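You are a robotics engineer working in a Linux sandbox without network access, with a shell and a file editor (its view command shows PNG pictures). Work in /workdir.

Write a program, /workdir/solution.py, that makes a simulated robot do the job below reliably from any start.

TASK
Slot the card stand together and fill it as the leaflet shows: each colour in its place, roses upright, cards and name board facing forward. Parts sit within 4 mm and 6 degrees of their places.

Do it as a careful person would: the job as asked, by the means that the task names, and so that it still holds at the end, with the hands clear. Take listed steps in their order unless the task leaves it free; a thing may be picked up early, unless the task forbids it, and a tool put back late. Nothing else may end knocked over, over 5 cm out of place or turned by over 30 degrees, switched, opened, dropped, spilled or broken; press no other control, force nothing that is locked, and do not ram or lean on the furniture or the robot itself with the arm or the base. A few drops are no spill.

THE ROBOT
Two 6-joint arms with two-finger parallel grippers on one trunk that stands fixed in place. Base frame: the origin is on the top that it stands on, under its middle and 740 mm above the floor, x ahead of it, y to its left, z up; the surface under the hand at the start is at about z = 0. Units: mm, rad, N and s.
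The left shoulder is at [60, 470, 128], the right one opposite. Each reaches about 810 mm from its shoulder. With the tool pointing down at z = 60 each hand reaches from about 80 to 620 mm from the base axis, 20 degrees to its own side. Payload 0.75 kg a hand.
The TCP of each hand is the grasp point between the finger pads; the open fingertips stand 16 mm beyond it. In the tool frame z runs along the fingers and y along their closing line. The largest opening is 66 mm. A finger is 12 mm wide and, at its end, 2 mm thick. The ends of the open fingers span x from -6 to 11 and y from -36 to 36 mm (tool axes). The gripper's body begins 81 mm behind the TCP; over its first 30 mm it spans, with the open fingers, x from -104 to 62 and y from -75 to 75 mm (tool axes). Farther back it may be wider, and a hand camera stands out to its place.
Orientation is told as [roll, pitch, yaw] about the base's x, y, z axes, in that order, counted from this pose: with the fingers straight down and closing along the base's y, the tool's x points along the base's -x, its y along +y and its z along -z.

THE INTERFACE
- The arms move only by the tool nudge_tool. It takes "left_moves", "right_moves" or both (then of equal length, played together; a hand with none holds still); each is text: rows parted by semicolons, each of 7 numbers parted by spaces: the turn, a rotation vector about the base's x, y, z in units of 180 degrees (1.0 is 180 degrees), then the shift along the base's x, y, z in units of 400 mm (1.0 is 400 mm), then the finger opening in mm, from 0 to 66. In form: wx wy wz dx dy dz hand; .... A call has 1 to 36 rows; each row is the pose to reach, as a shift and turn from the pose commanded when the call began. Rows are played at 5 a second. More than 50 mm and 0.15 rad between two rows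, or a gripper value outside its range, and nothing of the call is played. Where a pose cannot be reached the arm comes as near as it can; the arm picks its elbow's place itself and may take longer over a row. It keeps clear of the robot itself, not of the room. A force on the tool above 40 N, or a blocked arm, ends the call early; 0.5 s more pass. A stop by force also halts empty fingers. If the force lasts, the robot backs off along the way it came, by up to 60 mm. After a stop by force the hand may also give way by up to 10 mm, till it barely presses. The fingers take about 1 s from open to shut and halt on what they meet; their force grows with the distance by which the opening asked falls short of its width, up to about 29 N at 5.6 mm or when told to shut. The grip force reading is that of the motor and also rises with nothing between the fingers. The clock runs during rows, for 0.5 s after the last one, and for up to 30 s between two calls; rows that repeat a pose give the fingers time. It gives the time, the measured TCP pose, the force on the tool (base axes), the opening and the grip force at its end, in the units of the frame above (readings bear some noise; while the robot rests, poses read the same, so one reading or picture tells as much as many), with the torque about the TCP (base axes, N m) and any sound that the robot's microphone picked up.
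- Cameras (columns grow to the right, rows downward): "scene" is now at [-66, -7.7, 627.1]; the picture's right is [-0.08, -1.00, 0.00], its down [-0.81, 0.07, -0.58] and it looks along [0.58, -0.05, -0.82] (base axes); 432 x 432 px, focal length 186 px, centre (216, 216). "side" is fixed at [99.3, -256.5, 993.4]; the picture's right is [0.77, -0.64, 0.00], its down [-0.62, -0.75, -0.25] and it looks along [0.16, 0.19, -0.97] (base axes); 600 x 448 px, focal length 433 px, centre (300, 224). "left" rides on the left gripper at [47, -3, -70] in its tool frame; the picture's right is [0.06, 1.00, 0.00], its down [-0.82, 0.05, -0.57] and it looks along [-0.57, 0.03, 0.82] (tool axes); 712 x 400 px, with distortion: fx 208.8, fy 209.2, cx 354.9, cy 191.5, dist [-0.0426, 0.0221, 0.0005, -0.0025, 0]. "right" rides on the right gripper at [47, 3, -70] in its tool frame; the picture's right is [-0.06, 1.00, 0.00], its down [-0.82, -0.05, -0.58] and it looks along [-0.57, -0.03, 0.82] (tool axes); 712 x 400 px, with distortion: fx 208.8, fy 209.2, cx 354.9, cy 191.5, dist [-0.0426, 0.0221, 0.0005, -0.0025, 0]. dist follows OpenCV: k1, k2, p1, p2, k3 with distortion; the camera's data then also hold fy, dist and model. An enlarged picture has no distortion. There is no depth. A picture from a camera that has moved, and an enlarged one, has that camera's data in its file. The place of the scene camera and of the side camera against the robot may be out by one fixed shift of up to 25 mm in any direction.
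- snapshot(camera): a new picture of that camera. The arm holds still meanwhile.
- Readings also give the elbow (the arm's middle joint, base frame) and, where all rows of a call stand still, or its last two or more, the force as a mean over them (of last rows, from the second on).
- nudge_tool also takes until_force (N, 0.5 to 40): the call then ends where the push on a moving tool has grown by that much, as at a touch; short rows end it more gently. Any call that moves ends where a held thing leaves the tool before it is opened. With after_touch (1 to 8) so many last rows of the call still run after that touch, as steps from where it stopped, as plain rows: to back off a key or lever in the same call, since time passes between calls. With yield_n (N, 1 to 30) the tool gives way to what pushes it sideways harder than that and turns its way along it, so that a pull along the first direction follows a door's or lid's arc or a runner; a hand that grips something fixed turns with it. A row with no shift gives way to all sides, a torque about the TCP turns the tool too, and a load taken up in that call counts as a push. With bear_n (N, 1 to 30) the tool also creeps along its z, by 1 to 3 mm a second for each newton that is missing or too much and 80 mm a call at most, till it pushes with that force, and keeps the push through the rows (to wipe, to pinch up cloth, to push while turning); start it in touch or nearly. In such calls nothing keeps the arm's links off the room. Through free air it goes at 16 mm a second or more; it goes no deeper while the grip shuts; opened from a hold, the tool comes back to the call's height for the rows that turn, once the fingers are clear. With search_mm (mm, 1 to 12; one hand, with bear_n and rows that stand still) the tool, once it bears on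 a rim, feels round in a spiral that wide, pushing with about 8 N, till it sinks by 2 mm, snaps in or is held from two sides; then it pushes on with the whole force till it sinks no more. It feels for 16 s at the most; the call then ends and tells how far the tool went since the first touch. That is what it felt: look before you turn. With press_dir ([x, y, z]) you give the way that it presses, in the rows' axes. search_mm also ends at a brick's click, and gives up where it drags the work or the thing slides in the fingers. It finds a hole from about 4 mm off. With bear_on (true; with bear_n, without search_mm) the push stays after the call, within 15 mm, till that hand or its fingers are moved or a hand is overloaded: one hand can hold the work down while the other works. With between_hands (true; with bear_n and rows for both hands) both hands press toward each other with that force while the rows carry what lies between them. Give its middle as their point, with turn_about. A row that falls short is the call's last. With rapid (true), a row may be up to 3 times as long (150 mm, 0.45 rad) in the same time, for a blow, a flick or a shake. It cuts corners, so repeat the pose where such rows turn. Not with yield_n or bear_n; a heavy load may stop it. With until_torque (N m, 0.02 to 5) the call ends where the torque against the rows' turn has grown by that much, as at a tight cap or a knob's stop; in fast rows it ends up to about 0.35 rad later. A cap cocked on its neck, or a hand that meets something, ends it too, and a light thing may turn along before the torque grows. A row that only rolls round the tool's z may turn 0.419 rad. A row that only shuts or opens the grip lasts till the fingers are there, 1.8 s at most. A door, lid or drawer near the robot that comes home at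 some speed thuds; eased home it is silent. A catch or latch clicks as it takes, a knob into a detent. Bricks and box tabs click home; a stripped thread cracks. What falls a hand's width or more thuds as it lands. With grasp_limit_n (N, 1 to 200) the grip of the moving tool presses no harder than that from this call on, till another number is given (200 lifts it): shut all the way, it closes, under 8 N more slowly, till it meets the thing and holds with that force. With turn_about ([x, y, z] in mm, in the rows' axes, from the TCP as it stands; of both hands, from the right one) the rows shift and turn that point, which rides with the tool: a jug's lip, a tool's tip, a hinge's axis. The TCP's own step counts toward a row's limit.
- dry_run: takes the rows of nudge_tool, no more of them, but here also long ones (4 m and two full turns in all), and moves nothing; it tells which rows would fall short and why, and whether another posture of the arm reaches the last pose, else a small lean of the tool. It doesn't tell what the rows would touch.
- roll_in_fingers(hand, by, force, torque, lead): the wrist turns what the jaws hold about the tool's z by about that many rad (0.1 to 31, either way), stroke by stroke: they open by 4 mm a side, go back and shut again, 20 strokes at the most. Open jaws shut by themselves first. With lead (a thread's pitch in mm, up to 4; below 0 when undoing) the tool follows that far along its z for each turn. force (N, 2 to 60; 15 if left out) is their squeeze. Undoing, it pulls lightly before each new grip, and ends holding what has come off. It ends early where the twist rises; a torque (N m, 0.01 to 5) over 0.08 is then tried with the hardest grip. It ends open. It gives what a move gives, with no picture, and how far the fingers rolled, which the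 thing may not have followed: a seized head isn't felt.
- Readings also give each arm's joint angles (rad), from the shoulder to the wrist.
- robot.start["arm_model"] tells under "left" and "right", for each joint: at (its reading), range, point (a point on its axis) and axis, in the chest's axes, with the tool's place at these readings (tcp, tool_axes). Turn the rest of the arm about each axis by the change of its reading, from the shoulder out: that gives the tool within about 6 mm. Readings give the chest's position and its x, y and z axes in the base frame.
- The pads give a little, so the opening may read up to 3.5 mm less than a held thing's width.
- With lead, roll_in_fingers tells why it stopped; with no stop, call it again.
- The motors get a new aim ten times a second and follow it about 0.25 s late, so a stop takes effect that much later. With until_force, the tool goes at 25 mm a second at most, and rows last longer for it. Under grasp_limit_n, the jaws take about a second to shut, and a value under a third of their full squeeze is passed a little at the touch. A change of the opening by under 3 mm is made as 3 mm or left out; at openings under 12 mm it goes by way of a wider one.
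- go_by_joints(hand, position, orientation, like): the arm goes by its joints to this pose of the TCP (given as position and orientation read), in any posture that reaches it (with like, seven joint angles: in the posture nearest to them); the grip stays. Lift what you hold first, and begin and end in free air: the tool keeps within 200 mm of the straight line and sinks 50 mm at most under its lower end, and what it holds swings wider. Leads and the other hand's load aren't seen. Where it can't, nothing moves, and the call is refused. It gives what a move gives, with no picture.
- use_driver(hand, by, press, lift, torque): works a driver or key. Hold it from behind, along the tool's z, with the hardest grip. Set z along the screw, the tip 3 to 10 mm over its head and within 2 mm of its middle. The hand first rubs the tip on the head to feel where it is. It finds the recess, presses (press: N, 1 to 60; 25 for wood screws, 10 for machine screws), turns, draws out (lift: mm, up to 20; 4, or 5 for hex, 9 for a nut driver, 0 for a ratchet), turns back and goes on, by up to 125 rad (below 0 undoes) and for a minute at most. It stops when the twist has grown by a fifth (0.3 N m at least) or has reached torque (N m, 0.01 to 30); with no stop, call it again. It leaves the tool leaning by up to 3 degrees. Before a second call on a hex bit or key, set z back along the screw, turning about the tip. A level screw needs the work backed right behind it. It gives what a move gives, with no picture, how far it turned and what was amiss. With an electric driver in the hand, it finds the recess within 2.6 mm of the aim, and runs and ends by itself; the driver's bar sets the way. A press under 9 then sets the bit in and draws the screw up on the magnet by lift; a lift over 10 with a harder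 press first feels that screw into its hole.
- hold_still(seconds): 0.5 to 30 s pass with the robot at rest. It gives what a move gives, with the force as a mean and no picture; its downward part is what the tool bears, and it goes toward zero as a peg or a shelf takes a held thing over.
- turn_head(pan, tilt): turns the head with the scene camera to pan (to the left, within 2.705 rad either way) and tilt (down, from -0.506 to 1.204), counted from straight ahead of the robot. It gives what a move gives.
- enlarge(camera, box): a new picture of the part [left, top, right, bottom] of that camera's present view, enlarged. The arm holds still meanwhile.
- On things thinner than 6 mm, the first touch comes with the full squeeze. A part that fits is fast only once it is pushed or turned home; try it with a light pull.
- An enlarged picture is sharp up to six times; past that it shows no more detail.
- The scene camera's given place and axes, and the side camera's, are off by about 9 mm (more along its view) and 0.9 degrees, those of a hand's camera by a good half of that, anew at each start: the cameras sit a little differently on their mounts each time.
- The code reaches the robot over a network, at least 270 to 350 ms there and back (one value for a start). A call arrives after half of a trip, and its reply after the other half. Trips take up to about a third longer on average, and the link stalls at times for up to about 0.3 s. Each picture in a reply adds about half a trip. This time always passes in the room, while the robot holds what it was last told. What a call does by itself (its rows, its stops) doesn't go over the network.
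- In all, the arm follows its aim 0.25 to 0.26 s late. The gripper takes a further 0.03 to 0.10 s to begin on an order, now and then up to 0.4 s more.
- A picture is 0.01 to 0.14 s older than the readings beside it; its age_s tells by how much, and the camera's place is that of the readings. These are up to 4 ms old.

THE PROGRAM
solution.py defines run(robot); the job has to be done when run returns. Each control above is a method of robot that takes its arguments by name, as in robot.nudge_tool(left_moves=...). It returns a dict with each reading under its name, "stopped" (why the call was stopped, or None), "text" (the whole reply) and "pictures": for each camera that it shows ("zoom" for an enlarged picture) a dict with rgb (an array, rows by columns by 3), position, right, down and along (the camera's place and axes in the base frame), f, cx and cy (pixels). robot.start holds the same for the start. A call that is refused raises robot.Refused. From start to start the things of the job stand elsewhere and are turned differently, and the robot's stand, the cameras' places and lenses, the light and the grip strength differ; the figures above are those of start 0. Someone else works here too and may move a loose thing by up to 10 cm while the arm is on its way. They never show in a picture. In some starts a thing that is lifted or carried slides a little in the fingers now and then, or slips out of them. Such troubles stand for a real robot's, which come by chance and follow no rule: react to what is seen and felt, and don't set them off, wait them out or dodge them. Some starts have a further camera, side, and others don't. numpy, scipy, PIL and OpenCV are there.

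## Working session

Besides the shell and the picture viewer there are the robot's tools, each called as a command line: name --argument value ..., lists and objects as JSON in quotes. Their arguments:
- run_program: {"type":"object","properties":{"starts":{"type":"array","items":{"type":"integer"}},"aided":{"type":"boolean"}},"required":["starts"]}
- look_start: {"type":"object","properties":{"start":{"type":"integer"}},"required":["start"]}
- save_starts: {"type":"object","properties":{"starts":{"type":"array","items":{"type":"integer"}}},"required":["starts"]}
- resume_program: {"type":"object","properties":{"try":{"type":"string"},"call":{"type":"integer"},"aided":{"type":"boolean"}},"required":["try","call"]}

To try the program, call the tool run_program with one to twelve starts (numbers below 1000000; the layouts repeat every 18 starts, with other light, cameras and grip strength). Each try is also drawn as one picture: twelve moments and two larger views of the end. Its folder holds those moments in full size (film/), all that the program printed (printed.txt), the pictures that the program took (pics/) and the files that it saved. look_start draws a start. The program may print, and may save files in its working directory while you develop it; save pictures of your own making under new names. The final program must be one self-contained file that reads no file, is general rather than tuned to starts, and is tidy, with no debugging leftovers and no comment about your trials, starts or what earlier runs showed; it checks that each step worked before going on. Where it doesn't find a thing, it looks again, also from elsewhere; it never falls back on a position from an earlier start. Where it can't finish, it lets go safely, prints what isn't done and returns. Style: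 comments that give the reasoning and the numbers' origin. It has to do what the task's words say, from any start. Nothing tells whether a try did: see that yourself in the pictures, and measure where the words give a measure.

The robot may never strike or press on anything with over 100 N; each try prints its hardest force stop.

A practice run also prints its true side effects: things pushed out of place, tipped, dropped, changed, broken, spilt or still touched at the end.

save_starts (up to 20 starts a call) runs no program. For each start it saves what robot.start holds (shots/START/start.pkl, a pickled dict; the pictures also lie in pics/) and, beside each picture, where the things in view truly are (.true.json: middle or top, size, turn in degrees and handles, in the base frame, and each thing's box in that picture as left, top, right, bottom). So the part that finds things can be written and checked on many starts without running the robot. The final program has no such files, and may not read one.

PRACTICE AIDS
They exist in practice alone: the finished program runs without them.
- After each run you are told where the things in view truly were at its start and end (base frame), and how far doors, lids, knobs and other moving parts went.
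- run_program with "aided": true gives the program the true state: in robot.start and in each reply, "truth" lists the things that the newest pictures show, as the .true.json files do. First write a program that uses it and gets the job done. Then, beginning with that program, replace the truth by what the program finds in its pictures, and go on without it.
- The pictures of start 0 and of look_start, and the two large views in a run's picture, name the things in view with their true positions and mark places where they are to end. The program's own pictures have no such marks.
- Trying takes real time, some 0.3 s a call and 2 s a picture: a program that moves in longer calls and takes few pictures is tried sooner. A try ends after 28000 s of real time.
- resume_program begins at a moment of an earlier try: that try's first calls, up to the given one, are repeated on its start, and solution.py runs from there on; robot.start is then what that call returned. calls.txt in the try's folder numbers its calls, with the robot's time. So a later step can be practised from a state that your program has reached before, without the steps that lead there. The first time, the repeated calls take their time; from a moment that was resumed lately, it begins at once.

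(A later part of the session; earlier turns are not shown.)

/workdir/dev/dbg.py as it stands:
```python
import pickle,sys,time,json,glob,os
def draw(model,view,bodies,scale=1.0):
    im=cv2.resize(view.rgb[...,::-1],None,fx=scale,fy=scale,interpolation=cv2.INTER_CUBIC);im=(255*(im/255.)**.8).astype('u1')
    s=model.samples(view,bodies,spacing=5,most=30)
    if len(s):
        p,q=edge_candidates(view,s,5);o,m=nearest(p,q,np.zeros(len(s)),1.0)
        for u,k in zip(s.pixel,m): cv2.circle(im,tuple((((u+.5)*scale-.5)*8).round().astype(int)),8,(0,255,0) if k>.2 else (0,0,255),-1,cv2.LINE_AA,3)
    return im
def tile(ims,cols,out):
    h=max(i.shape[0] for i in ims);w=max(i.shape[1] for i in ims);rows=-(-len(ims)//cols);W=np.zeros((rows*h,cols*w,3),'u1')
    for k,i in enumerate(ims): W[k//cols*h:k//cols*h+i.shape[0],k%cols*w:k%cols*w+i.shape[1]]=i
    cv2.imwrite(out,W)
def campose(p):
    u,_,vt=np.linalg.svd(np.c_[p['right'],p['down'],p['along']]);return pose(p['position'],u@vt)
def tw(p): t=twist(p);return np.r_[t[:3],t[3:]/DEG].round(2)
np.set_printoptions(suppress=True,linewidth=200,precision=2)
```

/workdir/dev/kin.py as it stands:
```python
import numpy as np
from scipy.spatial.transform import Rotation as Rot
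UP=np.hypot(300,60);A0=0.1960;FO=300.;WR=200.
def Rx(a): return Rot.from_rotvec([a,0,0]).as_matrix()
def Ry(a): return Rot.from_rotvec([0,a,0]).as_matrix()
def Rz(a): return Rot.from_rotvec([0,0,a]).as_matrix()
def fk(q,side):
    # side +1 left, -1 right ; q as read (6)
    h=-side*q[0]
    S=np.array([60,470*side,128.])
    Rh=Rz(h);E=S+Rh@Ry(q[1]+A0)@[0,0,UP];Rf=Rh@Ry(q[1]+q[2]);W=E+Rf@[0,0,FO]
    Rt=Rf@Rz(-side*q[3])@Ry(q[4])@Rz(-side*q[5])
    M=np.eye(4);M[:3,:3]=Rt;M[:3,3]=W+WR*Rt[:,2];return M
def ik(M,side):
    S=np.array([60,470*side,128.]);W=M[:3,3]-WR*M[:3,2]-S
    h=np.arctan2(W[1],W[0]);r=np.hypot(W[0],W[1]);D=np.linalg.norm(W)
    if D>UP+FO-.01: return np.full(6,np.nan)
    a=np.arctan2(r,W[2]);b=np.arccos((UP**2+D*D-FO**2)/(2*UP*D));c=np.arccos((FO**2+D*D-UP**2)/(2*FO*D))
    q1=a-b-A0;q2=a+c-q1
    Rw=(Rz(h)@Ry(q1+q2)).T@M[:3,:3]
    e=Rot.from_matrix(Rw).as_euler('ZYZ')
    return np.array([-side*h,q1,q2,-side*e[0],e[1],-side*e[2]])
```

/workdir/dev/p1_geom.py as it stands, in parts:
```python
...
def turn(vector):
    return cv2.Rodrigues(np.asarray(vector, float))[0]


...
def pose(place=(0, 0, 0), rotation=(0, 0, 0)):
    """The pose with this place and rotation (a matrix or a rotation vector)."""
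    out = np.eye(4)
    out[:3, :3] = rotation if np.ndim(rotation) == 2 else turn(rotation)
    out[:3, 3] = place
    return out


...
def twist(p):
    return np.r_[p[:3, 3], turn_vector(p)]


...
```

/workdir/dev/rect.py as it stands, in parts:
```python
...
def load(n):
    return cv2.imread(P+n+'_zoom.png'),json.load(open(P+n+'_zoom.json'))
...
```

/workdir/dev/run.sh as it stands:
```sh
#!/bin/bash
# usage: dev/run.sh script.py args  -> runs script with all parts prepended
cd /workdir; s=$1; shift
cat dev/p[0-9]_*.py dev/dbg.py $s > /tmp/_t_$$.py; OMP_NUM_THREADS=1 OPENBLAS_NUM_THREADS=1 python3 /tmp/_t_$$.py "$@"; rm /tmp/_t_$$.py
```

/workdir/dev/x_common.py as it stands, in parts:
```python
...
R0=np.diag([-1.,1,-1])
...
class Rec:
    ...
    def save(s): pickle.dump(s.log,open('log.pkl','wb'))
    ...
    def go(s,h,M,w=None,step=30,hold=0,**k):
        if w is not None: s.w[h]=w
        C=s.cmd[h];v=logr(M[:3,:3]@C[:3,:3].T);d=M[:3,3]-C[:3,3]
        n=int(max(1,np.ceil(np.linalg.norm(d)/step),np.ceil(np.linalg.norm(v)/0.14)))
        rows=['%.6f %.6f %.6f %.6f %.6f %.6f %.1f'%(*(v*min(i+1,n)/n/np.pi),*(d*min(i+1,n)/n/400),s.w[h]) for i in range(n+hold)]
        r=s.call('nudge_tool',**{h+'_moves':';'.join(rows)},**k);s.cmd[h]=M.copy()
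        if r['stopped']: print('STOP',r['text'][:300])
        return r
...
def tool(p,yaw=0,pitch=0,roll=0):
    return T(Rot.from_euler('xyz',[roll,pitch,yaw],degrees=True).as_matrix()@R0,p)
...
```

```bash
cd /workdir && cat > dev/t5.py <<'E'
sys.path.insert(0,'dev');import kin
from scipy.optimize import least_squares
D=pickle.load(open('dev/poses.pkl','rb'))
def links(q,side):
    h=-side*q[0];S=np.array([60,470*side,128.]);Rh=kin.Rz(h);E=S+Rh@kin.Ry(q[1]+kin.A0)@[0,0,kin.UP];Rf=Rh@kin.Ry(q[1]+q[2]);W=E+Rf@[0,0,300]
    R4=Rf@kin.Rz(-side*q[3]);R5=R4@kin.Ry(q[4]);Rt=R5@kin.Rz(-side*q[5])
    ax=[np.array([0,0,-side]),Rh[:,1],Rh[:,1],-side*Rf[:,2],R4[:,1],-side*R5[:,2]];pt=[S,S,E,E,W,W]
    ms=[(.8,(S+E)/2+[0,0,0],1),(.35,E+Rf[:,2]*110,2),(.4,E+Rf[:,2]*260,3),(.1,W+Rt[:,2]*40,4),(.7,W+Rt[:,2]*80-Rt[:,0]*15,5)]
    return np.array([sum(np.cross(c-pt[j],[0,0,-9.81e-3*m])@ax[j] for m,c,k in ms if k>=j) for j in range(6)])
for run in(0,3,9):
  for h,side in(('left',1),('right',-1)):
    d=[x for x in D if x[0]==run and x[1]==h and x[3]>.7]
    Q=np.array([kin.ik(x[5],side) for x in d]);Qr=np.array([np.array(x[4])[[0,1,3,4,5,6]] for x in d]);TQ=np.array([links(q,side) for q in Q])
    for name in('offset','sag','gain'):
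        def res(x):
            r=[]
            for q,tq,e in zip(Q,TQ,d):
                dq=x[:6]+(x[12:18]*(tq-TQ.mean(0)) if name!='offset' else 0)+(x[18:24]*(q-Q.mean(0)) if name=='gain' else 0)
                t=twist(inv(kin.fk(q+dq*DEG,side)@pose(x[6:9],x[9:12]*DEG))@e[6]);r.append(np.r_[t[:3],t[3:]/DEG*3.5])
            return np.r_[np.ravel(r),x[6:12]/[2,2,2,.5,.5,.5]*.5,x[12:]*.1]
        o=least_squares(res,np.zeros(24),loss='soft_l1');r=o.fun[:6*len(d)].reshape(-1,6)
        print(run,h,name,len(d),'rms',np.sqrt((r**2).mean(0))/[1,1,1,3.5,3.5,3.5],'dq',o.x[:6],'mount',o.x[6:12],'\n      sag',o.x[12:18],'gain',o.x[18:]) 
print((Q-Qr).std(0)*1000,(Q-Qr).mean(0)*1000,TQ.min(0),TQ.max(0))
E
time dev/run.sh dev/t5.py
```

```text
0 left offset 35 rms [2.52 1.53 0.79 0.17 0.15 0.11] dq [ 2.77  0.62  0.1  -6.38 -2.57  0.33] mount [-2.05 -1.49 -2.36 -0.25  0.03 -0.  ] 
      sag [0. 0. 0. 0. 0. 0.] gain [0. 0. 0. 0. 0. 0.]
0 left sag 35 rms [2.37 1.52 0.8  0.18 0.17 0.12] dq [ 2.76  0.56  0.2  -6.37 -2.78  0.34] mount [-1.46 -1.37 -2.45 -0.29  0.24 -0.  ] 
      sag [ 0.    0.03  0.04 -0.71 -1.64 -2.26] gain [0. 0. 0. 0. 0. 0.]
0 left gain 35 rms [1.62 1.19 0.7  0.18 0.18 0.15] dq [ 2.8   0.87 -0.48 -6.44 -2.56  0.32] mount [ 0.97 -1.41 -2.04 -0.25  0.45 -0.  ] 
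      sag [-0.    0.43 -0.73 -3.51 -1.08  0.41] gain [-0.54 -1.22  1.09 -1.69  0.81 -0.05]
0 right offset 35 rms [0.41 0.48 0.29 0.08 0.1  0.09] dq [-0.58 -0.58  0.73  1.83 -0.9   2.91] mount [ 0.07 -0.04 -0.25 -0.26  0.05  0.  ] 
      sag [0. 0. 0. 0. 0. 0.] gain [0. 0. 0. 0. 0. 0.]
0 right sag 35 rms [0.4  0.45 0.27 0.08 0.11 0.09] dq [-0.58 -0.6   0.78  1.84 -0.96  2.91] mount [ 0.12 -0.08 -0.42 -0.25  0.09 -0.  ] 
      sag [ 0.    0.01 -0.1  -0.07 -0.32 -1.63] gain [0. 0. 0. 0. 0. 0.]
0 right gain 35 rms [0.34 0.31 0.27 0.08 0.11 0.08] dq [-0.59 -0.62  0.7   1.83 -0.86  2.91] mount [ 0.04 -0.06  0.12 -0.26  0.1   0.  ] 
      sag [-0.    0.04 -0.22 -0.26 -0.43  0.32] gain [ 0.25 -0.07  0.09 -0.03 -0.14  0.06]
3 left offset 35 rms [0.88 0.97 0.54 0.14 0.12 0.08] dq [-1.18  0.06 -0.34  2.15  1.54  0.49] mount [ 0.15  0.45  0.63  0.19 -0.01 -0.  ] 
      sag [0. 0. 0. 0. 0. 0.] gain [0. 0. 0. 0. 0. 0.]
3 left sag 35 rms [0.88 0.9  0.53 0.13 0.1  0.08] dq [-1.18  0.06 -0.29  2.15  1.43  0.48] mount [ 0.43  0.51  0.35  0.17  0.08 -0.  ] 
      sag [-0.   -0.   -0.01 -0.75  0.23 -0.47] gain [0. 0. 0. 0. 0. 0.]
3 left gain 35 rms [0.61 0.82 0.52 0.15 0.09 0.1 ] dq [-1.2  -0.   -0.16  2.17  1.37  0.46] mount [-0.04  0.58  0.3   0.15  0.06  0.  ] 
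      sag [ 0.    0.25 -0.51 -0.1   0.22  0.63] gain [ 0.26 -1.61 -0.31  0.64 -0.47  0.08]
3 right offset 35 rms [0.91 0.67 0.48 0.09 0.1  0.09] dq [-0.77  0.1   0.05  0.89  1.23  0.3 ] mount [ 0.2  -0.85 -0.32 -0.37  0.09  0.  ] 
      sag [0. 0. 0. 0. 0. 0.] gain [0. 0. 0. 0. 0. 0.]
3 right sag 35 rms [0.77 0.54 0.39 0.11 0.12 0.09] dq [-0.77  0.12  0.    0.84  1.24  0.31] mount [ 0.38 -0.69 -0.2  -0.43  0.14  0.  ] 
      sag [ 0.   -0.01  0.47 -0.67  0.31 -1.4 ] gain [0. 0. 0. 0. 0. 0.]
3 right gain 35 rms [0.57 0.47 0.39 0.11 0.12 0.09] dq [-0.76  0.07  0.01  0.85  1.33  0.32] mount [-0.27 -0.84  0.18 -0.43  0.08  0.  ] 
      sag [-0.   -0.44  1.22  0.1   0.39 -0.61] gain [ 0.29  2.29 -0.12  0.56  0.11  0.07]
9 left offset 35 rms [0.59 0.46 0.36 0.11 0.13 0.09] dq [ 0.49  0.05  0.37 -1.17 -0.69 -2.57] mount [-0.63 -0.08 -1.06 -0.01  0.17 -0.  ] 
      sag [0. 0. 0. 0. 0. 0.] gain [0. 0. 0. 0. 0. 0.]
9 left sag 35 rms [0.54 0.45 0.34 0.11 0.12 0.1 ] dq [ 0.49  0.04  0.44 -1.17 -0.82 -2.57] mount [-0.31 -0.08 -1.37 -0.01  0.27 -0.  ] 
      sag [-0.    0.    0.13 -0.47 -0.8  -1.95] gain [0. 0. 0. 0. 0. 0.]
9 left gain 35 rms [0.42 0.31 0.32 0.1  0.13 0.09] dq [ 0.5   0.14  0.16 -1.18 -0.6  -2.57] mount [-0.04 -0.06 -0.85 -0.    0.23 -0.  ] 
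      sag [-0.    0.17 -0.15  0.06 -0.27 -0.07] gain [-0.02 -0.54  0.36  0.42  0.22  0.03]
9 right offset 35 rms [1.13 1.01 1.31 0.11 0.09 0.11] dq [-0.34 -1.26  1.33  3.19 -2.46  3.04] mount [ 0.67  0.4   0.48 -0.03  0.08 -0.  ] 
      sag [0. 0. 0. 0. 0. 0.] gain [0. 0. 0. 0. 0. 0.]
9 right sag 35 rms [0.97 0.82 0.65 0.21 0.13 0.13] dq [-0.34 -1.34  1.36  3.2  -2.39  3.03] mount [ 0.26  0.37  0.58 -0.02  0.01  0.  ] 
      sag [-0.    0.11 -0.16  1.05 -0.39 -1.04] gain [0. 0. 0. 0. 0. 0.]
9 right gain 35 rms [0.67 0.6  0.61 0.14 0.14 0.18] dq [-0.37 -1.4   1.15  3.19 -2.23  3.03] mount [ 0.87  0.38  2.16 -0.04  0.18 -0.  ] 
      sag [-0.    0.53 -1.02 -1.34 -1.47 -0.39] gain [ 0.59 -2.24 -0.07 -1.37 -0.82  0.08]
[0.57 1.01 1.5  1.14 1.34 1.13] [-0.13 -0.54  0.02  0.01 -0.1   0.68] [ 0.    3.01  3.51 -0.27 -0.11 -0.  ] [0.   8.07 3.9  0.36 0.15 0.  ]
real	0m27.238s
user	0m26.813s
sys	0m0.087s
```

```bash
cd /workdir && cat > dev/t6.py <<'E'
sys.path.insert(0,'dev');import kin
from scipy.optimize import least_squares
D=pickle.load(open('dev/poses.pkl','rb'))
def fk(q,side,L):
    h=-side*q[0];S=np.array([60,470*side,128.]);Rh=turn([0,0,h]);E=S+Rh@turn([0,q[1]+kin.A0,0])@[0,0,kin.UP+L[0]];Rf=Rh@turn([0,q[1]+q[2],0]);W=E+Rf@[0,0,300+L[1]]
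    Rt=Rf@turn([0,0,-side*q[3]])@turn([0,q[4],0])@turn([0,0,-side*q[5]]);return pose(W+200*Rt[:,2],Rt)
for run,h,side in((0,'left',1),(9,'right',-1),(3,'left',1),(3,'right',-1)):
    d=[x for x in D if x[0]==run and x[1]==h and x[3]>.7][:23]
    Q=np.array([kin.ik(x[5],side) for x in d])
    if run==0:
        for q,e in sorted(zip(Q,d),key=lambda a:a[1][5][0,3]): print(e[5][:3,3].round(0),q,(kin.ik(e[6],side)-q)/DEG)
    for name in('offset','base','len','xyz'):
        def res(x):
            r=[]
            for q,e in zip(Q,d):
                dq=x[:6]+(x[20:38].reshape(6,3)@(e[5][:3,3]-[280,side*100,200])/100 if name=='xyz' else 0)
                B=pose(x[12:15],x[15:18]*DEG) if name in('base','len') else np.eye(4)
                t=twist(inv(B@fk(q+dq*DEG,side,x[18:20]*(name=='len'))@pose(x[6:9],x[9:12]*DEG))@e[6]);r.append(np.r_[t[:3],t[3:]/DEG*3.5])
            return np.r_[np.ravel(r),x[6:12]/[2,2,2,.5,.5,.5]*.5,x[12:]*.05]
        o=least_squares(res,np.zeros(38),max_nfev=8);r=o.fun[:6*len(d)].reshape(-1,6)
        print(run,h,name,len(d),'rms',np.sqrt((r**2).mean(0))/[1,1,1,3.5,3.5,3.5],'dq',o.x[:6],'mount',o.x[6:12],o.x[12:20] if name!='xyz' else o.x[20:]) 
E
time dev/run.sh dev/t6.py
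```

```text
[164. -42. 201.] [ 1.53  0.63  0.78 -0.43  1.75  1.52] [ 2.69  2.43 -3.48 -6.53 -0.55 -0.59]
[172. -28. 186.] [ 1.52  0.52  1.03 -0.45  1.57  1.48] [ 2.71  1.95 -2.58 -6.54 -1.09 -0.35]
[194.  34. 211.] [ 1.38  0.13  1.5  -0.25  1.22  0.74] [ 3.11  1.55 -1.39 -6.99 -1.52  0.78]
[200. 207. 209.] [ 1.15 -0.19  1.85 -0.1   1.5   1.55] [ 3.76  0.64 -0.1  -6.53 -2.18  1.3 ]
[202.  28. 185.] [ 1.37  0.16  1.57 -0.3   1.12  0.78] [ 3.    1.27 -1.01 -6.76 -1.84  0.45]
[210.  26. 191.] [ 1.33  0.18  1.5  -0.21  1.18  0.64] [ 3.03  1.31 -1.27 -6.8  -1.56  0.49]
[215. 308. 222.] [ 0.82 -0.55  2.11 -0.01  1.43  0.06] [ 5.18  0.05  0.11 -7.09 -1.87  2.71]
[230. 210. 180.] [ 1.2  -0.15  1.93 -0.33  1.39  1.65] [ 3.67  0.8  -0.33 -6.54 -1.72  1.11]
[262. -16. 159.] [ 1.19  0.58  0.95 -0.03  1.55  0.31] [ 2.9   1.58 -2.01 -6.54 -1.17  0.34]
[264. 204. 187.] [ 1.06 -0.15  1.9  -0.24  1.28  1.11] [ 3.71  0.6  -0.1  -6.93 -1.84  1.42]
[272. -18. 171.] [ 1.16  0.65  0.79  0.01  1.68 -0.19] [ 2.93  1.81 -2.55 -6.55 -1.02  0.36]
[276.   2. 214.] [ 1.12  0.56  0.79  0.04  1.73 -0.48] [ 3.03  1.63 -2.09 -6.39 -1.43  0.55]
[283.   6. 172.] [ 1.08  0.47  1.1   0.11  1.44 -0.64] [ 3.1   1.   -1.06 -6.73 -1.95  0.71]
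[284. -13. 168.] [ 1.11  0.64  0.82  0.07  1.65 -0.88] [ 3.1   1.28 -1.6  -6.81 -1.59  0.69]
[296.  16. 235.] [ 1.05  0.56  0.73  0.11  1.78 -0.86] [ 3.13  1.08 -1.17 -6.8  -1.84  0.41]
[330. 302. 176.] [ 0.38 -0.27  2.08  0.32  1.13 -1.02] [ 3.79 -0.62  0.74 -6.98 -2.77  1.32]
[347.  33. 192.] [ 0.84  0.62  0.83  0.4   1.7  -1.49] [ 3.11  0.45 -0.24 -6.72 -2.68  0.56]
[353. 229. 210.] [ 0.57  0.15  1.47  0.24  1.66 -2.02] [ 3.14 -0.05  0.46 -6.41 -2.37  0.56]
[358. 196. 218.] [ 0.74  0.16  1.4   0.    1.59 -0.46] [ 3.33  0.24  0.03 -6.54 -1.95  0.7 ]
[364. 173. 167.] [ 0.78  0.17  1.56 -0.02  1.31  0.11] [ 3.26  0.29  0.07 -6.65 -2.08  0.8 ]
[364. 178. 165.] [0.73 0.27 1.42 0.08 1.52 0.99] [ 3.18 -0.02  0.47 -6.53 -2.44  0.95]
[389. 259. 172.] [0.57 0.15 1.56 0.01 1.48 0.13] [ 3.3  -0.37  0.83 -6.55 -2.48  0.9 ]
[399. 168. 178.] [ 0.78  0.46  1.1  -0.12  1.75 -0.78] [ 3.09  0.14  0.26 -6.46 -2.18  0.59]
0 left offset 23 rms [2.44 1.94 1.05 0.23 0.21 0.12] dq [ 2.87  0.47  0.08 -6.31 -2.5   0.38] mount [-0.58 -1.2  -1.07 -0.33  0.04  0.  ] [0. 0. 0. 0. 0. 0. 0. 0.]
0 left base 23 rms [0.58 0.41 0.34 0.11 0.11 0.09] dq [ 2.6   0.26 -0.04 -6.29 -2.29 -0.67] mount [-0.37  0.38  0.29  0.06  0.02  0.  ] [-0.83 -6.55 -2.26  0.2  -0.21  0.82  0.    0.  ]
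0 left len 23 rms [0.49 0.37 0.33 0.11 0.1  0.09] dq [ 2.66  0.12 -0.08 -6.26 -2.15 -0.65] mount [-0.25  0.23  1.14  0.06  0.01  0.  ] [-0.71 -5.5  -3.69  0.26 -0.2   0.84  1.19  0.75]
0 left xyz 23 rms [1.1  0.87 0.81 0.22 0.16 0.12] dq [ 3.06  0.71 -0.49 -6.4  -2.05  0.5 ] mount [-0.57 -0.3  -0.38 -0.3   0.02  0.  ] [-0.1   0.22  0.07 -0.24 -0.38  0.44  0.23  0.54 -0.62  0.    0.04  0.04 -0.01 -0.17  0.48 -0.02  0.21 -0.06]
9 right offset 23 rms [1.22 1.21 1.47 0.18 0.11 0.14] dq [-0.32 -1.21  1.41  3.16 -2.5   3.04] mount [ 1.06  0.49 -0.68 -0.01  0.06 -0.  ] [0. 0. 0. 0. 0. 0. 0. 0.]
9 right base 23 rms [0.36 0.38 0.26 0.08 0.1  0.1 ] dq [ 0.2  -0.22  0.01  2.94 -2.34  2.46] mount [-0.08 -0.13 -0.2  -0.05  0.12 -0.  ] [ 0.03 -1.42  1.55  0.06  0.28 -1.11  0.    0.  ]
9 right len 23 rms [0.28 0.29 0.24 0.08 0.1  0.1 ] dq [ 0.28 -0.33 -0.1   2.95 -2.16  2.49] mount [-0.16 -0.01  0.5  -0.05  0.11 -0.  ] [ 0.12 -2.44 -0.43  0.02  0.3  -1.16  1.51  0.68]
9 right xyz 23 rms [0.72 0.77 0.64 0.13 0.11 0.12] dq [-0.36 -1.48  1.63  3.2  -2.53  2.99] mount [-0.16  0.4   0.8  -0.02  0.06 -0.  ] [-0.35  0.05 -0.04 -0.07  0.06 -0.22  0.5   0.24  0.33 -0.16  0.01 -0.04 -0.38 -0.29 -0.22 -0.47  0.06  0.08]
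3 left offset 23 rms [0.89 1.16 0.58 0.15 0.14 0.08] dq [-1.21  0.1  -0.41  2.13  1.54  0.48] mount [-0.12  0.49  0.7   0.22 -0.04 -0.  ] [0. 0. 0. 0. 0. 0. 0. 0.]
3 left base 23 rms [0.39 0.43 0.34 0.1  0.06 0.09] dq [-1.27  0.54 -0.12  2.26  1.24  0.9 ] mount [-0.34  0.17  0.13  0.15  0.05  0.  ] [ 0.27  1.75  3.63 -0.43 -0.33 -0.5   0.    0.  ]
3 left len 23 rms [0.34 0.34 0.24 0.1  0.06 0.08] dq [-1.22  0.32 -0.08  2.29  1.39  0.92] mount [-0.19  0.09  1.01  0.15  0.03  0.  ] [ 0.42  2.72  1.88 -0.36 -0.32 -0.47  1.28  1.21]
3 left xyz 23 rms [0.39 0.37 0.32 0.15 0.08 0.1 ] dq [-1.23  0.2  -0.63  2.16  1.66  0.47] mount [-0.24  0.26  1.    0.24 -0.    0.  ] [-0.01 -0.11  0.09  0.33 -0.03  0.25 -0.56  0.11 -0.41  0.15  0.   -0.02  0.3  -0.1   0.16 -0.01 -0.1   0.02]
3 right offset 23 rms [0.94 0.83 0.55 0.11 0.13 0.11] dq [-0.8   0.12 -0.06  0.87  1.31  0.27] mount [-0.11 -0.9   0.02 -0.37  0.08 -0.  ] [0. 0. 0. 0. 0. 0. 0. 0.]
3 right base 23 rms [0.44 0.4  0.3  0.09 0.11 0.11] dq [-0.88  0.33  0.32  1.04  1.05  0.75] mount [-0.16 -0.26 -0.17 -0.35  0.13 -0.  ] [ 0.29 -1.68  2.57  0.27 -0.3   0.58  0.    0.  ]
3 right len 23 rms [0.38 0.26 0.27 0.08 0.11 0.1 ] dq [-0.8   0.18  0.32  1.05  1.13  0.76] mount [-0.19 -0.2   0.92 -0.34  0.11 -0.  ] [ 0.44 -2.79  1.47  0.19 -0.26  0.5   1.3   1.15]
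3 right xyz 23 rms [0.55 0.27 0.36 0.13 0.1  0.09] dq [-0.78  0.19 -0.16  0.92  1.32  0.31] mount [-0.24 -0.35 -0.2  -0.43  0.12 -0.  ] [ 0.06  0.16  0.07  0.22 -0.03 -0.11 -0.4  -0.01  0.07  0.15  0.01 -0.13  0.17  0.04 -0.08  0.07  0.14 -0.29]
real	0m12.920s
user	0m12.783s
sys	0m0.075s
```

```bash
cd /workdir
cat > dev/x5.py <<'E'
def run(robot):
    s=Rec(robot)
    for h in s.cmd: s.cmd[h][:3,:3]=R0
    s.go('left',tool([300,520,330]));h='right';side=-1
    s.go(h,tool([270,-20,110],60));q=ik(s.cmd[h],side);out=[]
    def step(q,hold=0):
        r=s.go(h,fk(q,side),hold=hold);out.append((q.copy(),ik(s.pose(h),side),r['time'],r[h+'_force']))
    for j,n in((0,12),(4,16),(3,14),(2,16),(1,22)):
        for sg in(1,-1):
            for k in range(n):
                q[j]+=sg*(.001 if j!=1 else .0015);step(q)
    for k in range(6): step(q,hold=10)
    pickle.dump(out,open('out.pkl','wb'));s.save()
E
cat dev/x_common.py dev/kin.py dev/x5.py > solution.py
```

```text
(no output)
```

run_program --starts '[0]' --aided true

```text
start 0: the program ran to its end; ended at 189 s after 168 calls; force stops 0; side effects: none; picture: runs/009_start0/film.png
truly, at the start (base frame, mm): card stand base middle [277.0, -34.0, 10.0], turned -33.0 degrees; stepped side panel middle [539.0, 177.0, 64.0], turned 160.0 degrees; stepped side panel middle [580.0, 161.0, 64.0], turned 160.0 degrees; card ledge middle [160.0, -278.0, 15.0], turned -145.0 degrees; card ledge middle [299.0, -355.0, 15.0], turned -81.0 degrees; card ledge middle [376.0, -329.0, 15.0], turned -97.0 degrees; name board middle [440.0, -278.0, 21.0], turned -89.0 degrees; back rail middle [482.0, -278.0, 25.0], turned -89.0 degrees; greeting card middle [294.0, 184.0, 50.0], turned -93.0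 degrees; greeting card middle [359.0, 289.0, 50.0], turned -93.0 degrees; greeting card middle [229.0, 187.0, 50.0], turned -93.0 degrees; greeting card middle [349.0, 181.0, 50.0], turned -93.0 degrees; greeting card middle [234.0, 295.0, 50.0], turned -93.0 degrees; greeting card middle [299.0, 292.0, 50.0], turned -93.0 degrees; wide slotted block middle [294.0, 238.0, 10.0], turned -93.0 degrees; short slotted block middle [559.0, 169.0, 8.0], turned -110.0 degrees
truly, at the end (base frame, mm): card stand base middle [277.0, -34.0, 10.0], turned -33.0 degrees; stepped side panel middle [539.0, 177.0, 64.0], turned 160.0 degrees; stepped side panel middle [580.0, 161.0, 64.0], turned 160.0 degrees; card ledge middle [160.0, -278.0, 15.0], turned -145.0 degrees; card ledge middle [299.0, -355.0, 15.0], turned -81.0 degrees; card ledge middle [376.0, -329.0, 15.0], turned -97.0 degrees; name board middle [440.0, -278.0, 21.0], turned -89.0 degrees; back rail middle [482.0, -278.0, 25.0], turned -89.0 degrees; greeting card middle [294.0, 184.0, 50.0], turned -93.0 degrees; greeting card middle [359.0, 289.0, 50.0], turned -93.0 degrees; greeting card middle [229.0, 187.0, 50.0], turned -93.0 degrees; greeting card middle [349.0, 181.0, 50.0], turned -93.0 degrees; greeting card middle [234.0, 295.0, 50.0], turned -93.0 degrees; greeting card middle [299.0, 292.0, 50.0], turned -93.0 degrees; wide slotted block middle [294.0, 238.0, 10.0], turned -93.0 degrees; long locking wedge middle [294.0, 485.0, 11.0], turned -90.0 degrees
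```

```bash
cd /workdir && cat > dev/plot.py <<'E'
import numpy as np,cv2
def plot(series,out,W=1500,H=200,labels=None):
    ims=[]
    for k,ss in enumerate(series):
        im=np.full((H,W,3),255,'u1');lo=min(np.min(s) for s in ss);hi=max(np.max(s) for s in ss)+1e-9
        for s,c in zip(ss,[(200,0,0),(0,0,220),(0,150,0),(0,0,0),(150,0,150)]):
            P=np.c_[40+np.arange(len(s))*(W-50)/max(len(s)-1,1),H-8-(np.array(s)-lo)/(hi-lo)*(H-16)].astype('i4');cv2.polylines(im,[P],False,c,1,cv2.LINE_AA)
            for p in P: cv2.circle(im,tuple(map(int,p)),2,c,-1)
        cv2.putText(im,'%.1f'%hi,(0,12),0,.4,(0,0,0));cv2.putText(im,'%.1f'%lo,(0,H-4),0,.4,(0,0,0));cv2.putText(im,labels[k] if labels else str(k),(0,H//2),0,.5,(0,0,0));im[-1]=0;ims.append(im)
    cv2.imwrite(out,np.vstack(ims))
E
python3 - <<'E'
import pickle,numpy as np,glob,sys
sys.path.insert(0,'dev');from plot import plot
o=pickle.load(open(sorted(glob.glob('runs/*/out.pkl'))[-1],'rb'))
C=np.array([x[0] for x in o])*1000;Q=np.array([x[1] for x in o])*1000
plot([[C[:,j]-C[0,j],Q[:,j]-C[0,j]] for j in range(6)],'pics/a.png')
print(np.diff([x[2] for x in o])[:20].round(2))
E
```

```text
[1.  1.1 1.  1.1 1.  1.  1.1 1.  1.1 1.  1.1 1.  1.1 1.1 1.  1.1 1.  1.
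 1.  1.1]
```

View /workdir/pics/a.png

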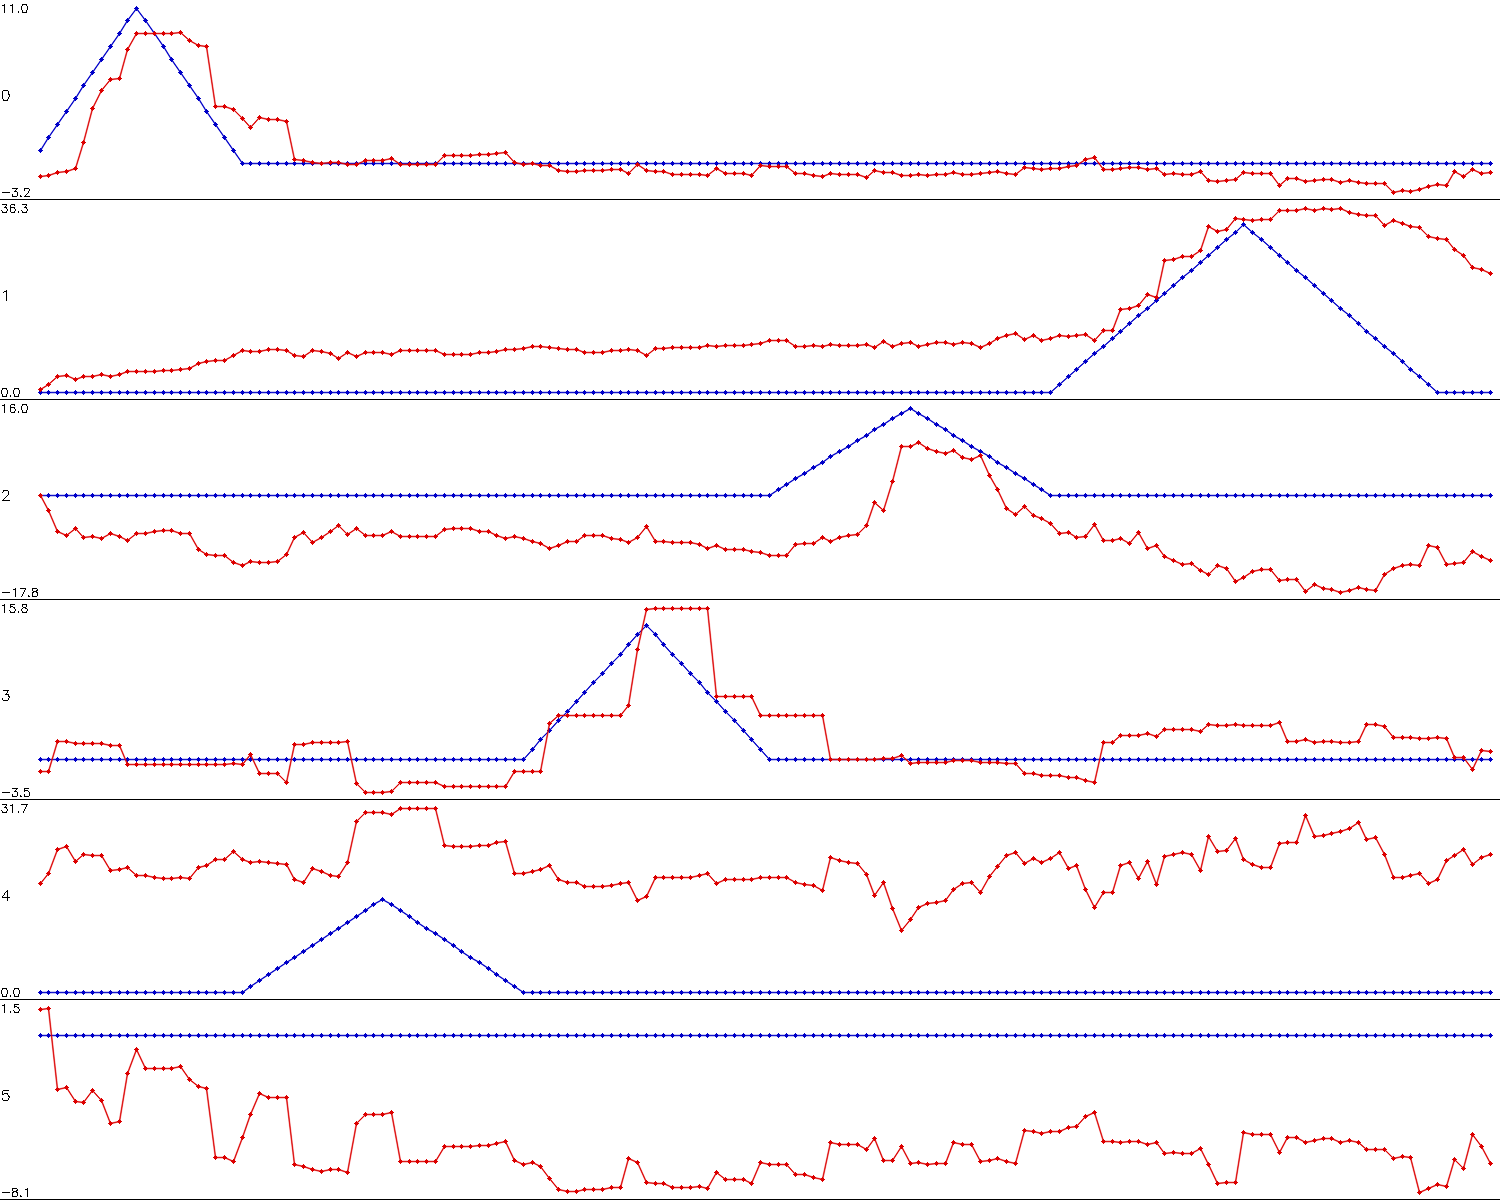

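```bash
cd /workdir && python3 - <<'E'
import pickle,numpy as np,glob,sys
sys.path.insert(0,'dev');from plot import plot;import kin
o=pickle.load(open('runs/009_start0/out.pkl','rb'));L=pickle.load(open('runs/009_start0/log.pkl','rb'))[3:]
C=np.array([x[0] for x in o])*1000;Q=np.array([np.array(l[2]['right_joint angles'])[[0,1,3,4,5,6]] for l in L])*1000
P=np.array([l[2]['right_position'] for l in L]);PQ=np.array([kin.fk(q/1000,-1)[:3,3] for q in Q]);PC=np.array([kin.fk(q/1000,-1)[:3,3] for q in C])
plot([[C[:,j]-C[0,j],Q[:,j]-C[0,j]] for j in range(6)]+[[PC[:,j]-PC[0,j],P[:,j]-PC[0,j],PQ[:,j]-PC[0,j]] for j in range(3)],'pics/a.png',H=140)
print(L[20][2]['text'])
print(np.array([l[2]['left_position']+l[2]['left_orientation'] if isinstance(l[2]['left_position'],list) else np.r_[l[2]['left_position'],l[2]['left_orientation']] for l in L])[::12])
E
```

```text
time: 27.5
left_position: [300.6, 518.2, 334.1]
left_orientation: [-0.002, 0.01, -0.004]
left_force: [1.5, -1.0, -0.6]
left_torque: [-0.04, -0.03, 0.0]
left_width: 66.0
left_grip_force: 0.0
left_joint angles: [-0.199, -0.309, 0.0, 1.532, 0.0, 1.93, -0.202]
left_elbow: [25.9, 463.0, 432.0]
right_position: [267.3, -20.9, 110.2]
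right_orientation: [-0.002, 0.018, 1.058]
right_force: [-0.2, -0.9, 0.4]
right_torque: [-0.02, 0.07, 0.0]
right_width: 66.0
right_grip_force: 0.0
right_joint angles: [1.138, 0.527, 0.0, 1.204, 0.0, 1.429, 0.079]
right_elbow: [145.0, -285.8, 358.1]
right joints allow a turn about the tool's z of: [2.967, -3.142]
chest position: [-0.2, -0.0, 127.9]
chest axes: [[1.0, 0.0, 0.0], [0.0, 1.0, 0.0], [0.0, 0.0, 1.0]]
head pan, tilt: [-0.08, 0.955]
[[ 3.009e+02  5.182e+02  3.319e+02 -3.000e-03  1.700e-02 -3.000e-03]
 [ 3.008e+02  5.182e+02  3.336e+02 -3.000e-03  1.200e-02 -4.000e-03]
 [ 3.003e+02  5.184e+02  3.343e+02 -2.000e-03  1.000e-02 -4.000e-03]
 [ 3.001e+02  5.184e+02  3.347e+02 -2.000e-03  1.000e-02 -4.000e-03]
 [ 3.000e+02  5.184e+02  3.348e+02 -2.000e-03  9.000e-03 -3.000e-03]
 [ 2.999e+02  5.184e+02  3.349e+02 -2.000e-03  9.000e-03 -3.000e-03]
 [ 2.999e+02  5.184e+02  3.349e+02 -2.000e-03  9.000e-03 -3.000e-03]
 [ 2.998e+02  5.184e+02  3.350e+02 -2.000e-03  9.000e-03 -3.000e-03]
 [ 2.998e+02  5.184e+02  3.350e+02 -2.000e-03  9.000e-03 -3.000e-03]
 [ 2.998e+02  5.184e+02  3.350e+02 -2.000e-03  9.000e-03 -3.000e-03]
 [ 2.998e+02  5.184e+02  3.350e+02 -2.000e-03  9.000e-03 -3.000e-03]
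 [ 2.998e+02  5.184e+02  3.351e+02 -2.000e-03  9.000e-03 -3.000e-03]
 [ 2.998e+02  5.184e+02  3.351e+02 -2.000e-03  9.000e-03 -3.000e-03]
 [ 2.997e+02  5.184e+02  3.351e+02 -2.000e-03  9.000e-03 -3.000e-03]]
```

View /workdir/pics/a.png

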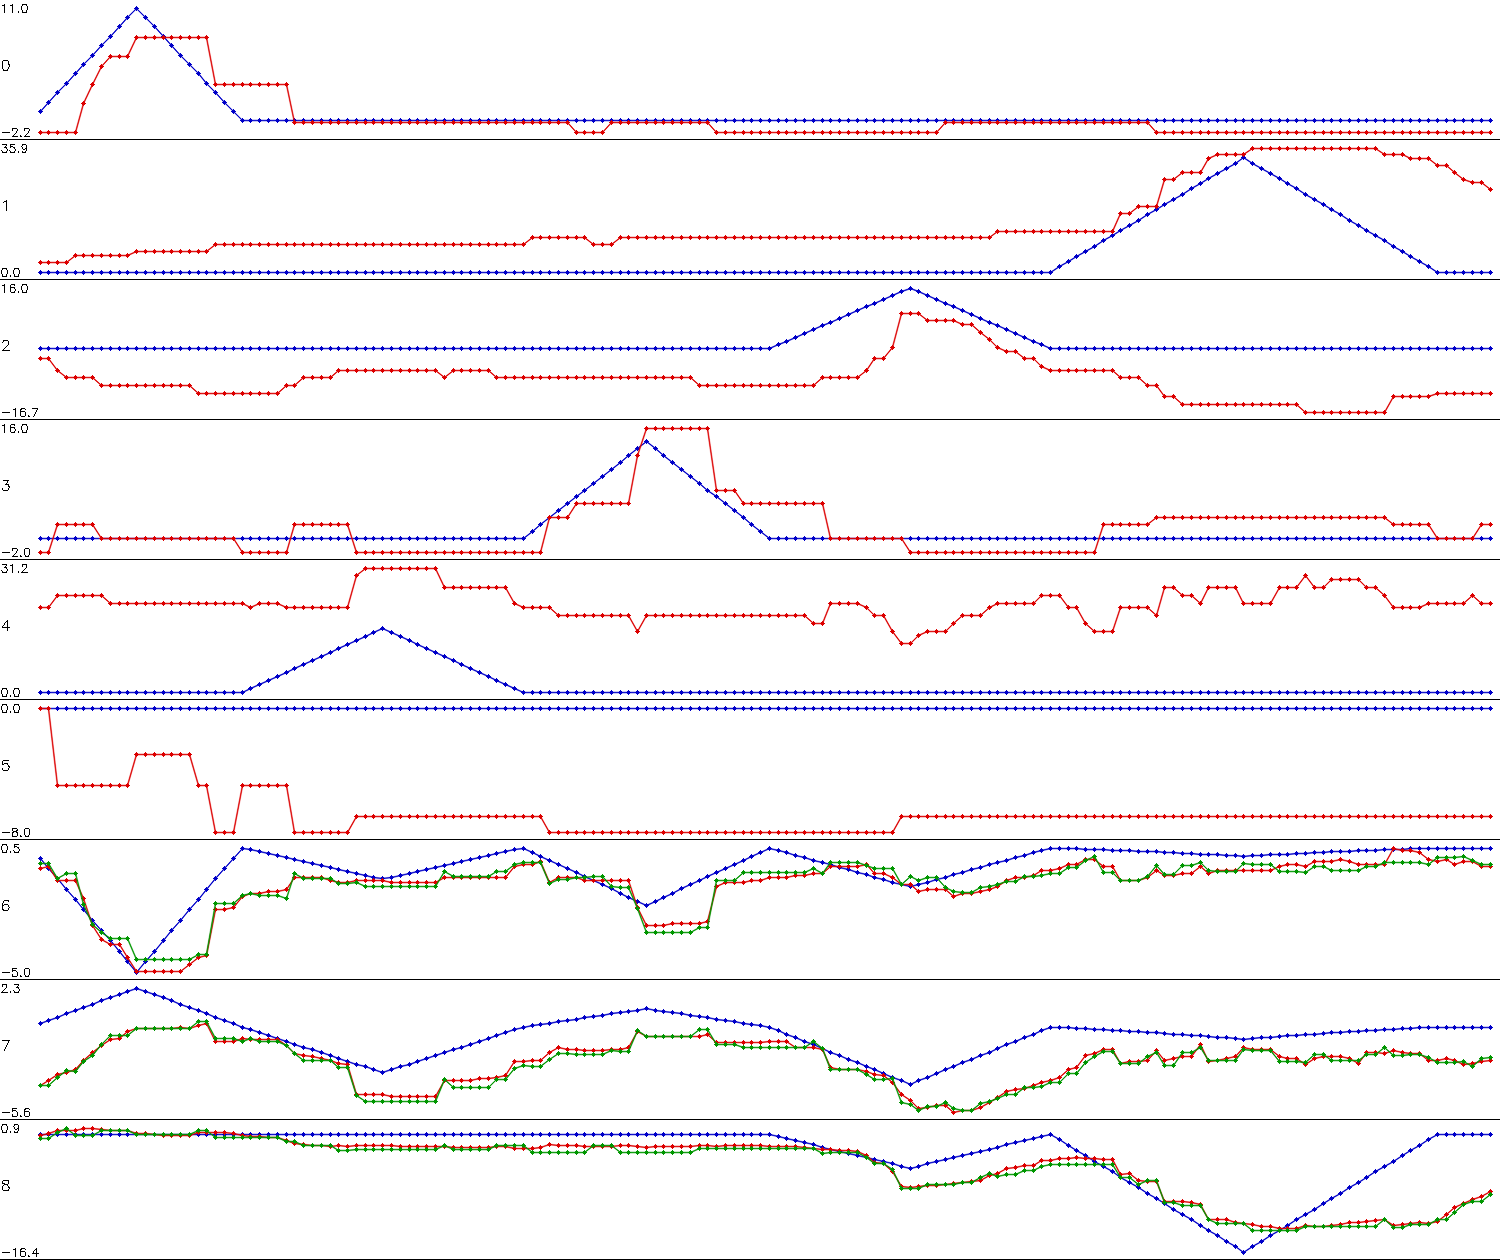

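```bash
cd /workdir && python3 - <<'E'
import pickle,numpy as np,glob,sys
sys.path.insert(0,'dev');from plot import plot;import kin
from scipy.spatial.transform import Rotation as Rot
o=pickle.load(open('runs/009_start0/out.pkl','rb'));L=pickle.load(open('runs/009_start0/log.pkl','rb'))[3:]
C=np.array([x[0] for x in o]);Q=np.array([x[1] for x in o])
def jac(q):
    M=kin.fk(q,-1);J=[]
    for j in range(6):
        N=kin.fk(q+1e-5*np.eye(6)[j],-1);J.append(np.r_[(N-M)[:3,3]/1000,Rot.from_matrix(N[:3,:3]@M[:3,:3].T).as_rotvec()]/1e-5)
    return np.array(J)
F=np.array([np.r_[l[2]['right_force'],l[2]['right_torque']] for l in L]);TQ=F@jac(Q[0]).T
FL=np.array([np.r_[l[2]['left_force'],l[2]['left_torque']] for l in L]);print(FL[60:].mean(0),FL[60:].std(0));print(F.mean(0),F.std(0))
E=(C-Q)*1000
plot([[E[:,j]-E[:,j].mean(),-(TQ[:,j]-TQ[:,j].mean())/TQ[:,j].std()*E[:,j].std()] for j in range(6)],'pics/a.png',H=160);print(TQ.std(0),E.std(0),[np.corrcoef(TQ[:,j],E[:,j])[0,1].round(2) for j in range(6)])
print(L[-1][2]['text'])
E
```

```text
[ 0.06603774 -0.00849057  0.0490566   0.00330189  0.00084906  0.00773585] [0.43478183 0.47446453 0.45707133 0.01955745 0.01781021 0.0209349 ]
[-0.39216867 -0.89337349 -0.09337349 -0.00186747  0.00572289 -0.00162651] [1.5759484  3.33916402 1.04565282 0.09039808 0.05270189 0.01921045]
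[0.24749968 0.48608885 1.03982677 0.10645097 0.69766015 0.01913811] [1.46821163 6.40457771 3.77593928 2.62420651 3.72368066 1.78374101] [np.float64(-0.07), np.float64(-0.14), np.float64(-0.4), np.float64(-0.13), np.float64(-0.25), np.float64(-0.07)]
time: 188.5
left_position: [299.7, 518.4, 335.1]
left_orientation: [-0.002, 0.009, -0.003]
left_force: [0.1, 0.3, 0.4]
left_mean force: [-0.17, -0.06, -0.02]
left_torque: [0.02, 0.0, 0.0]
left_width: 66.0
left_grip_force: 0.0
left_joint angles: [-0.199, -0.312, 0.0, 1.532, 0.0, 1.93, -0.204]
left_elbow: [25.0, 463.1, 431.8]
right_position: [269.2, -22.1, 102.0]
right_orientation: [-0.002, 0.035, 1.053]
right_force: [2.7, 3.0, -0.9]
right_mean force: [1.61, 3.53, -0.59]
right_torque: [-0.06, -0.03, 0.02]
right_width: 66.0
right_grip_force: 0.0
right_joint angles: [1.133, 0.543, 0.0, 1.204, 0.002, 1.429, 0.08]
right_elbow: [147.0, -282.9, 354.1]
right joints allow a turn about the tool's z of: [2.967, -3.142]
chest position: [-0.2, -0.0, 127.9]
chest axes: [[1.0, 0.0, 0.0], [0.0, 1.0, 0.0], [0.0, 0.0, 1.0]]
head pan, tilt: [-0.08, 0.955]
```

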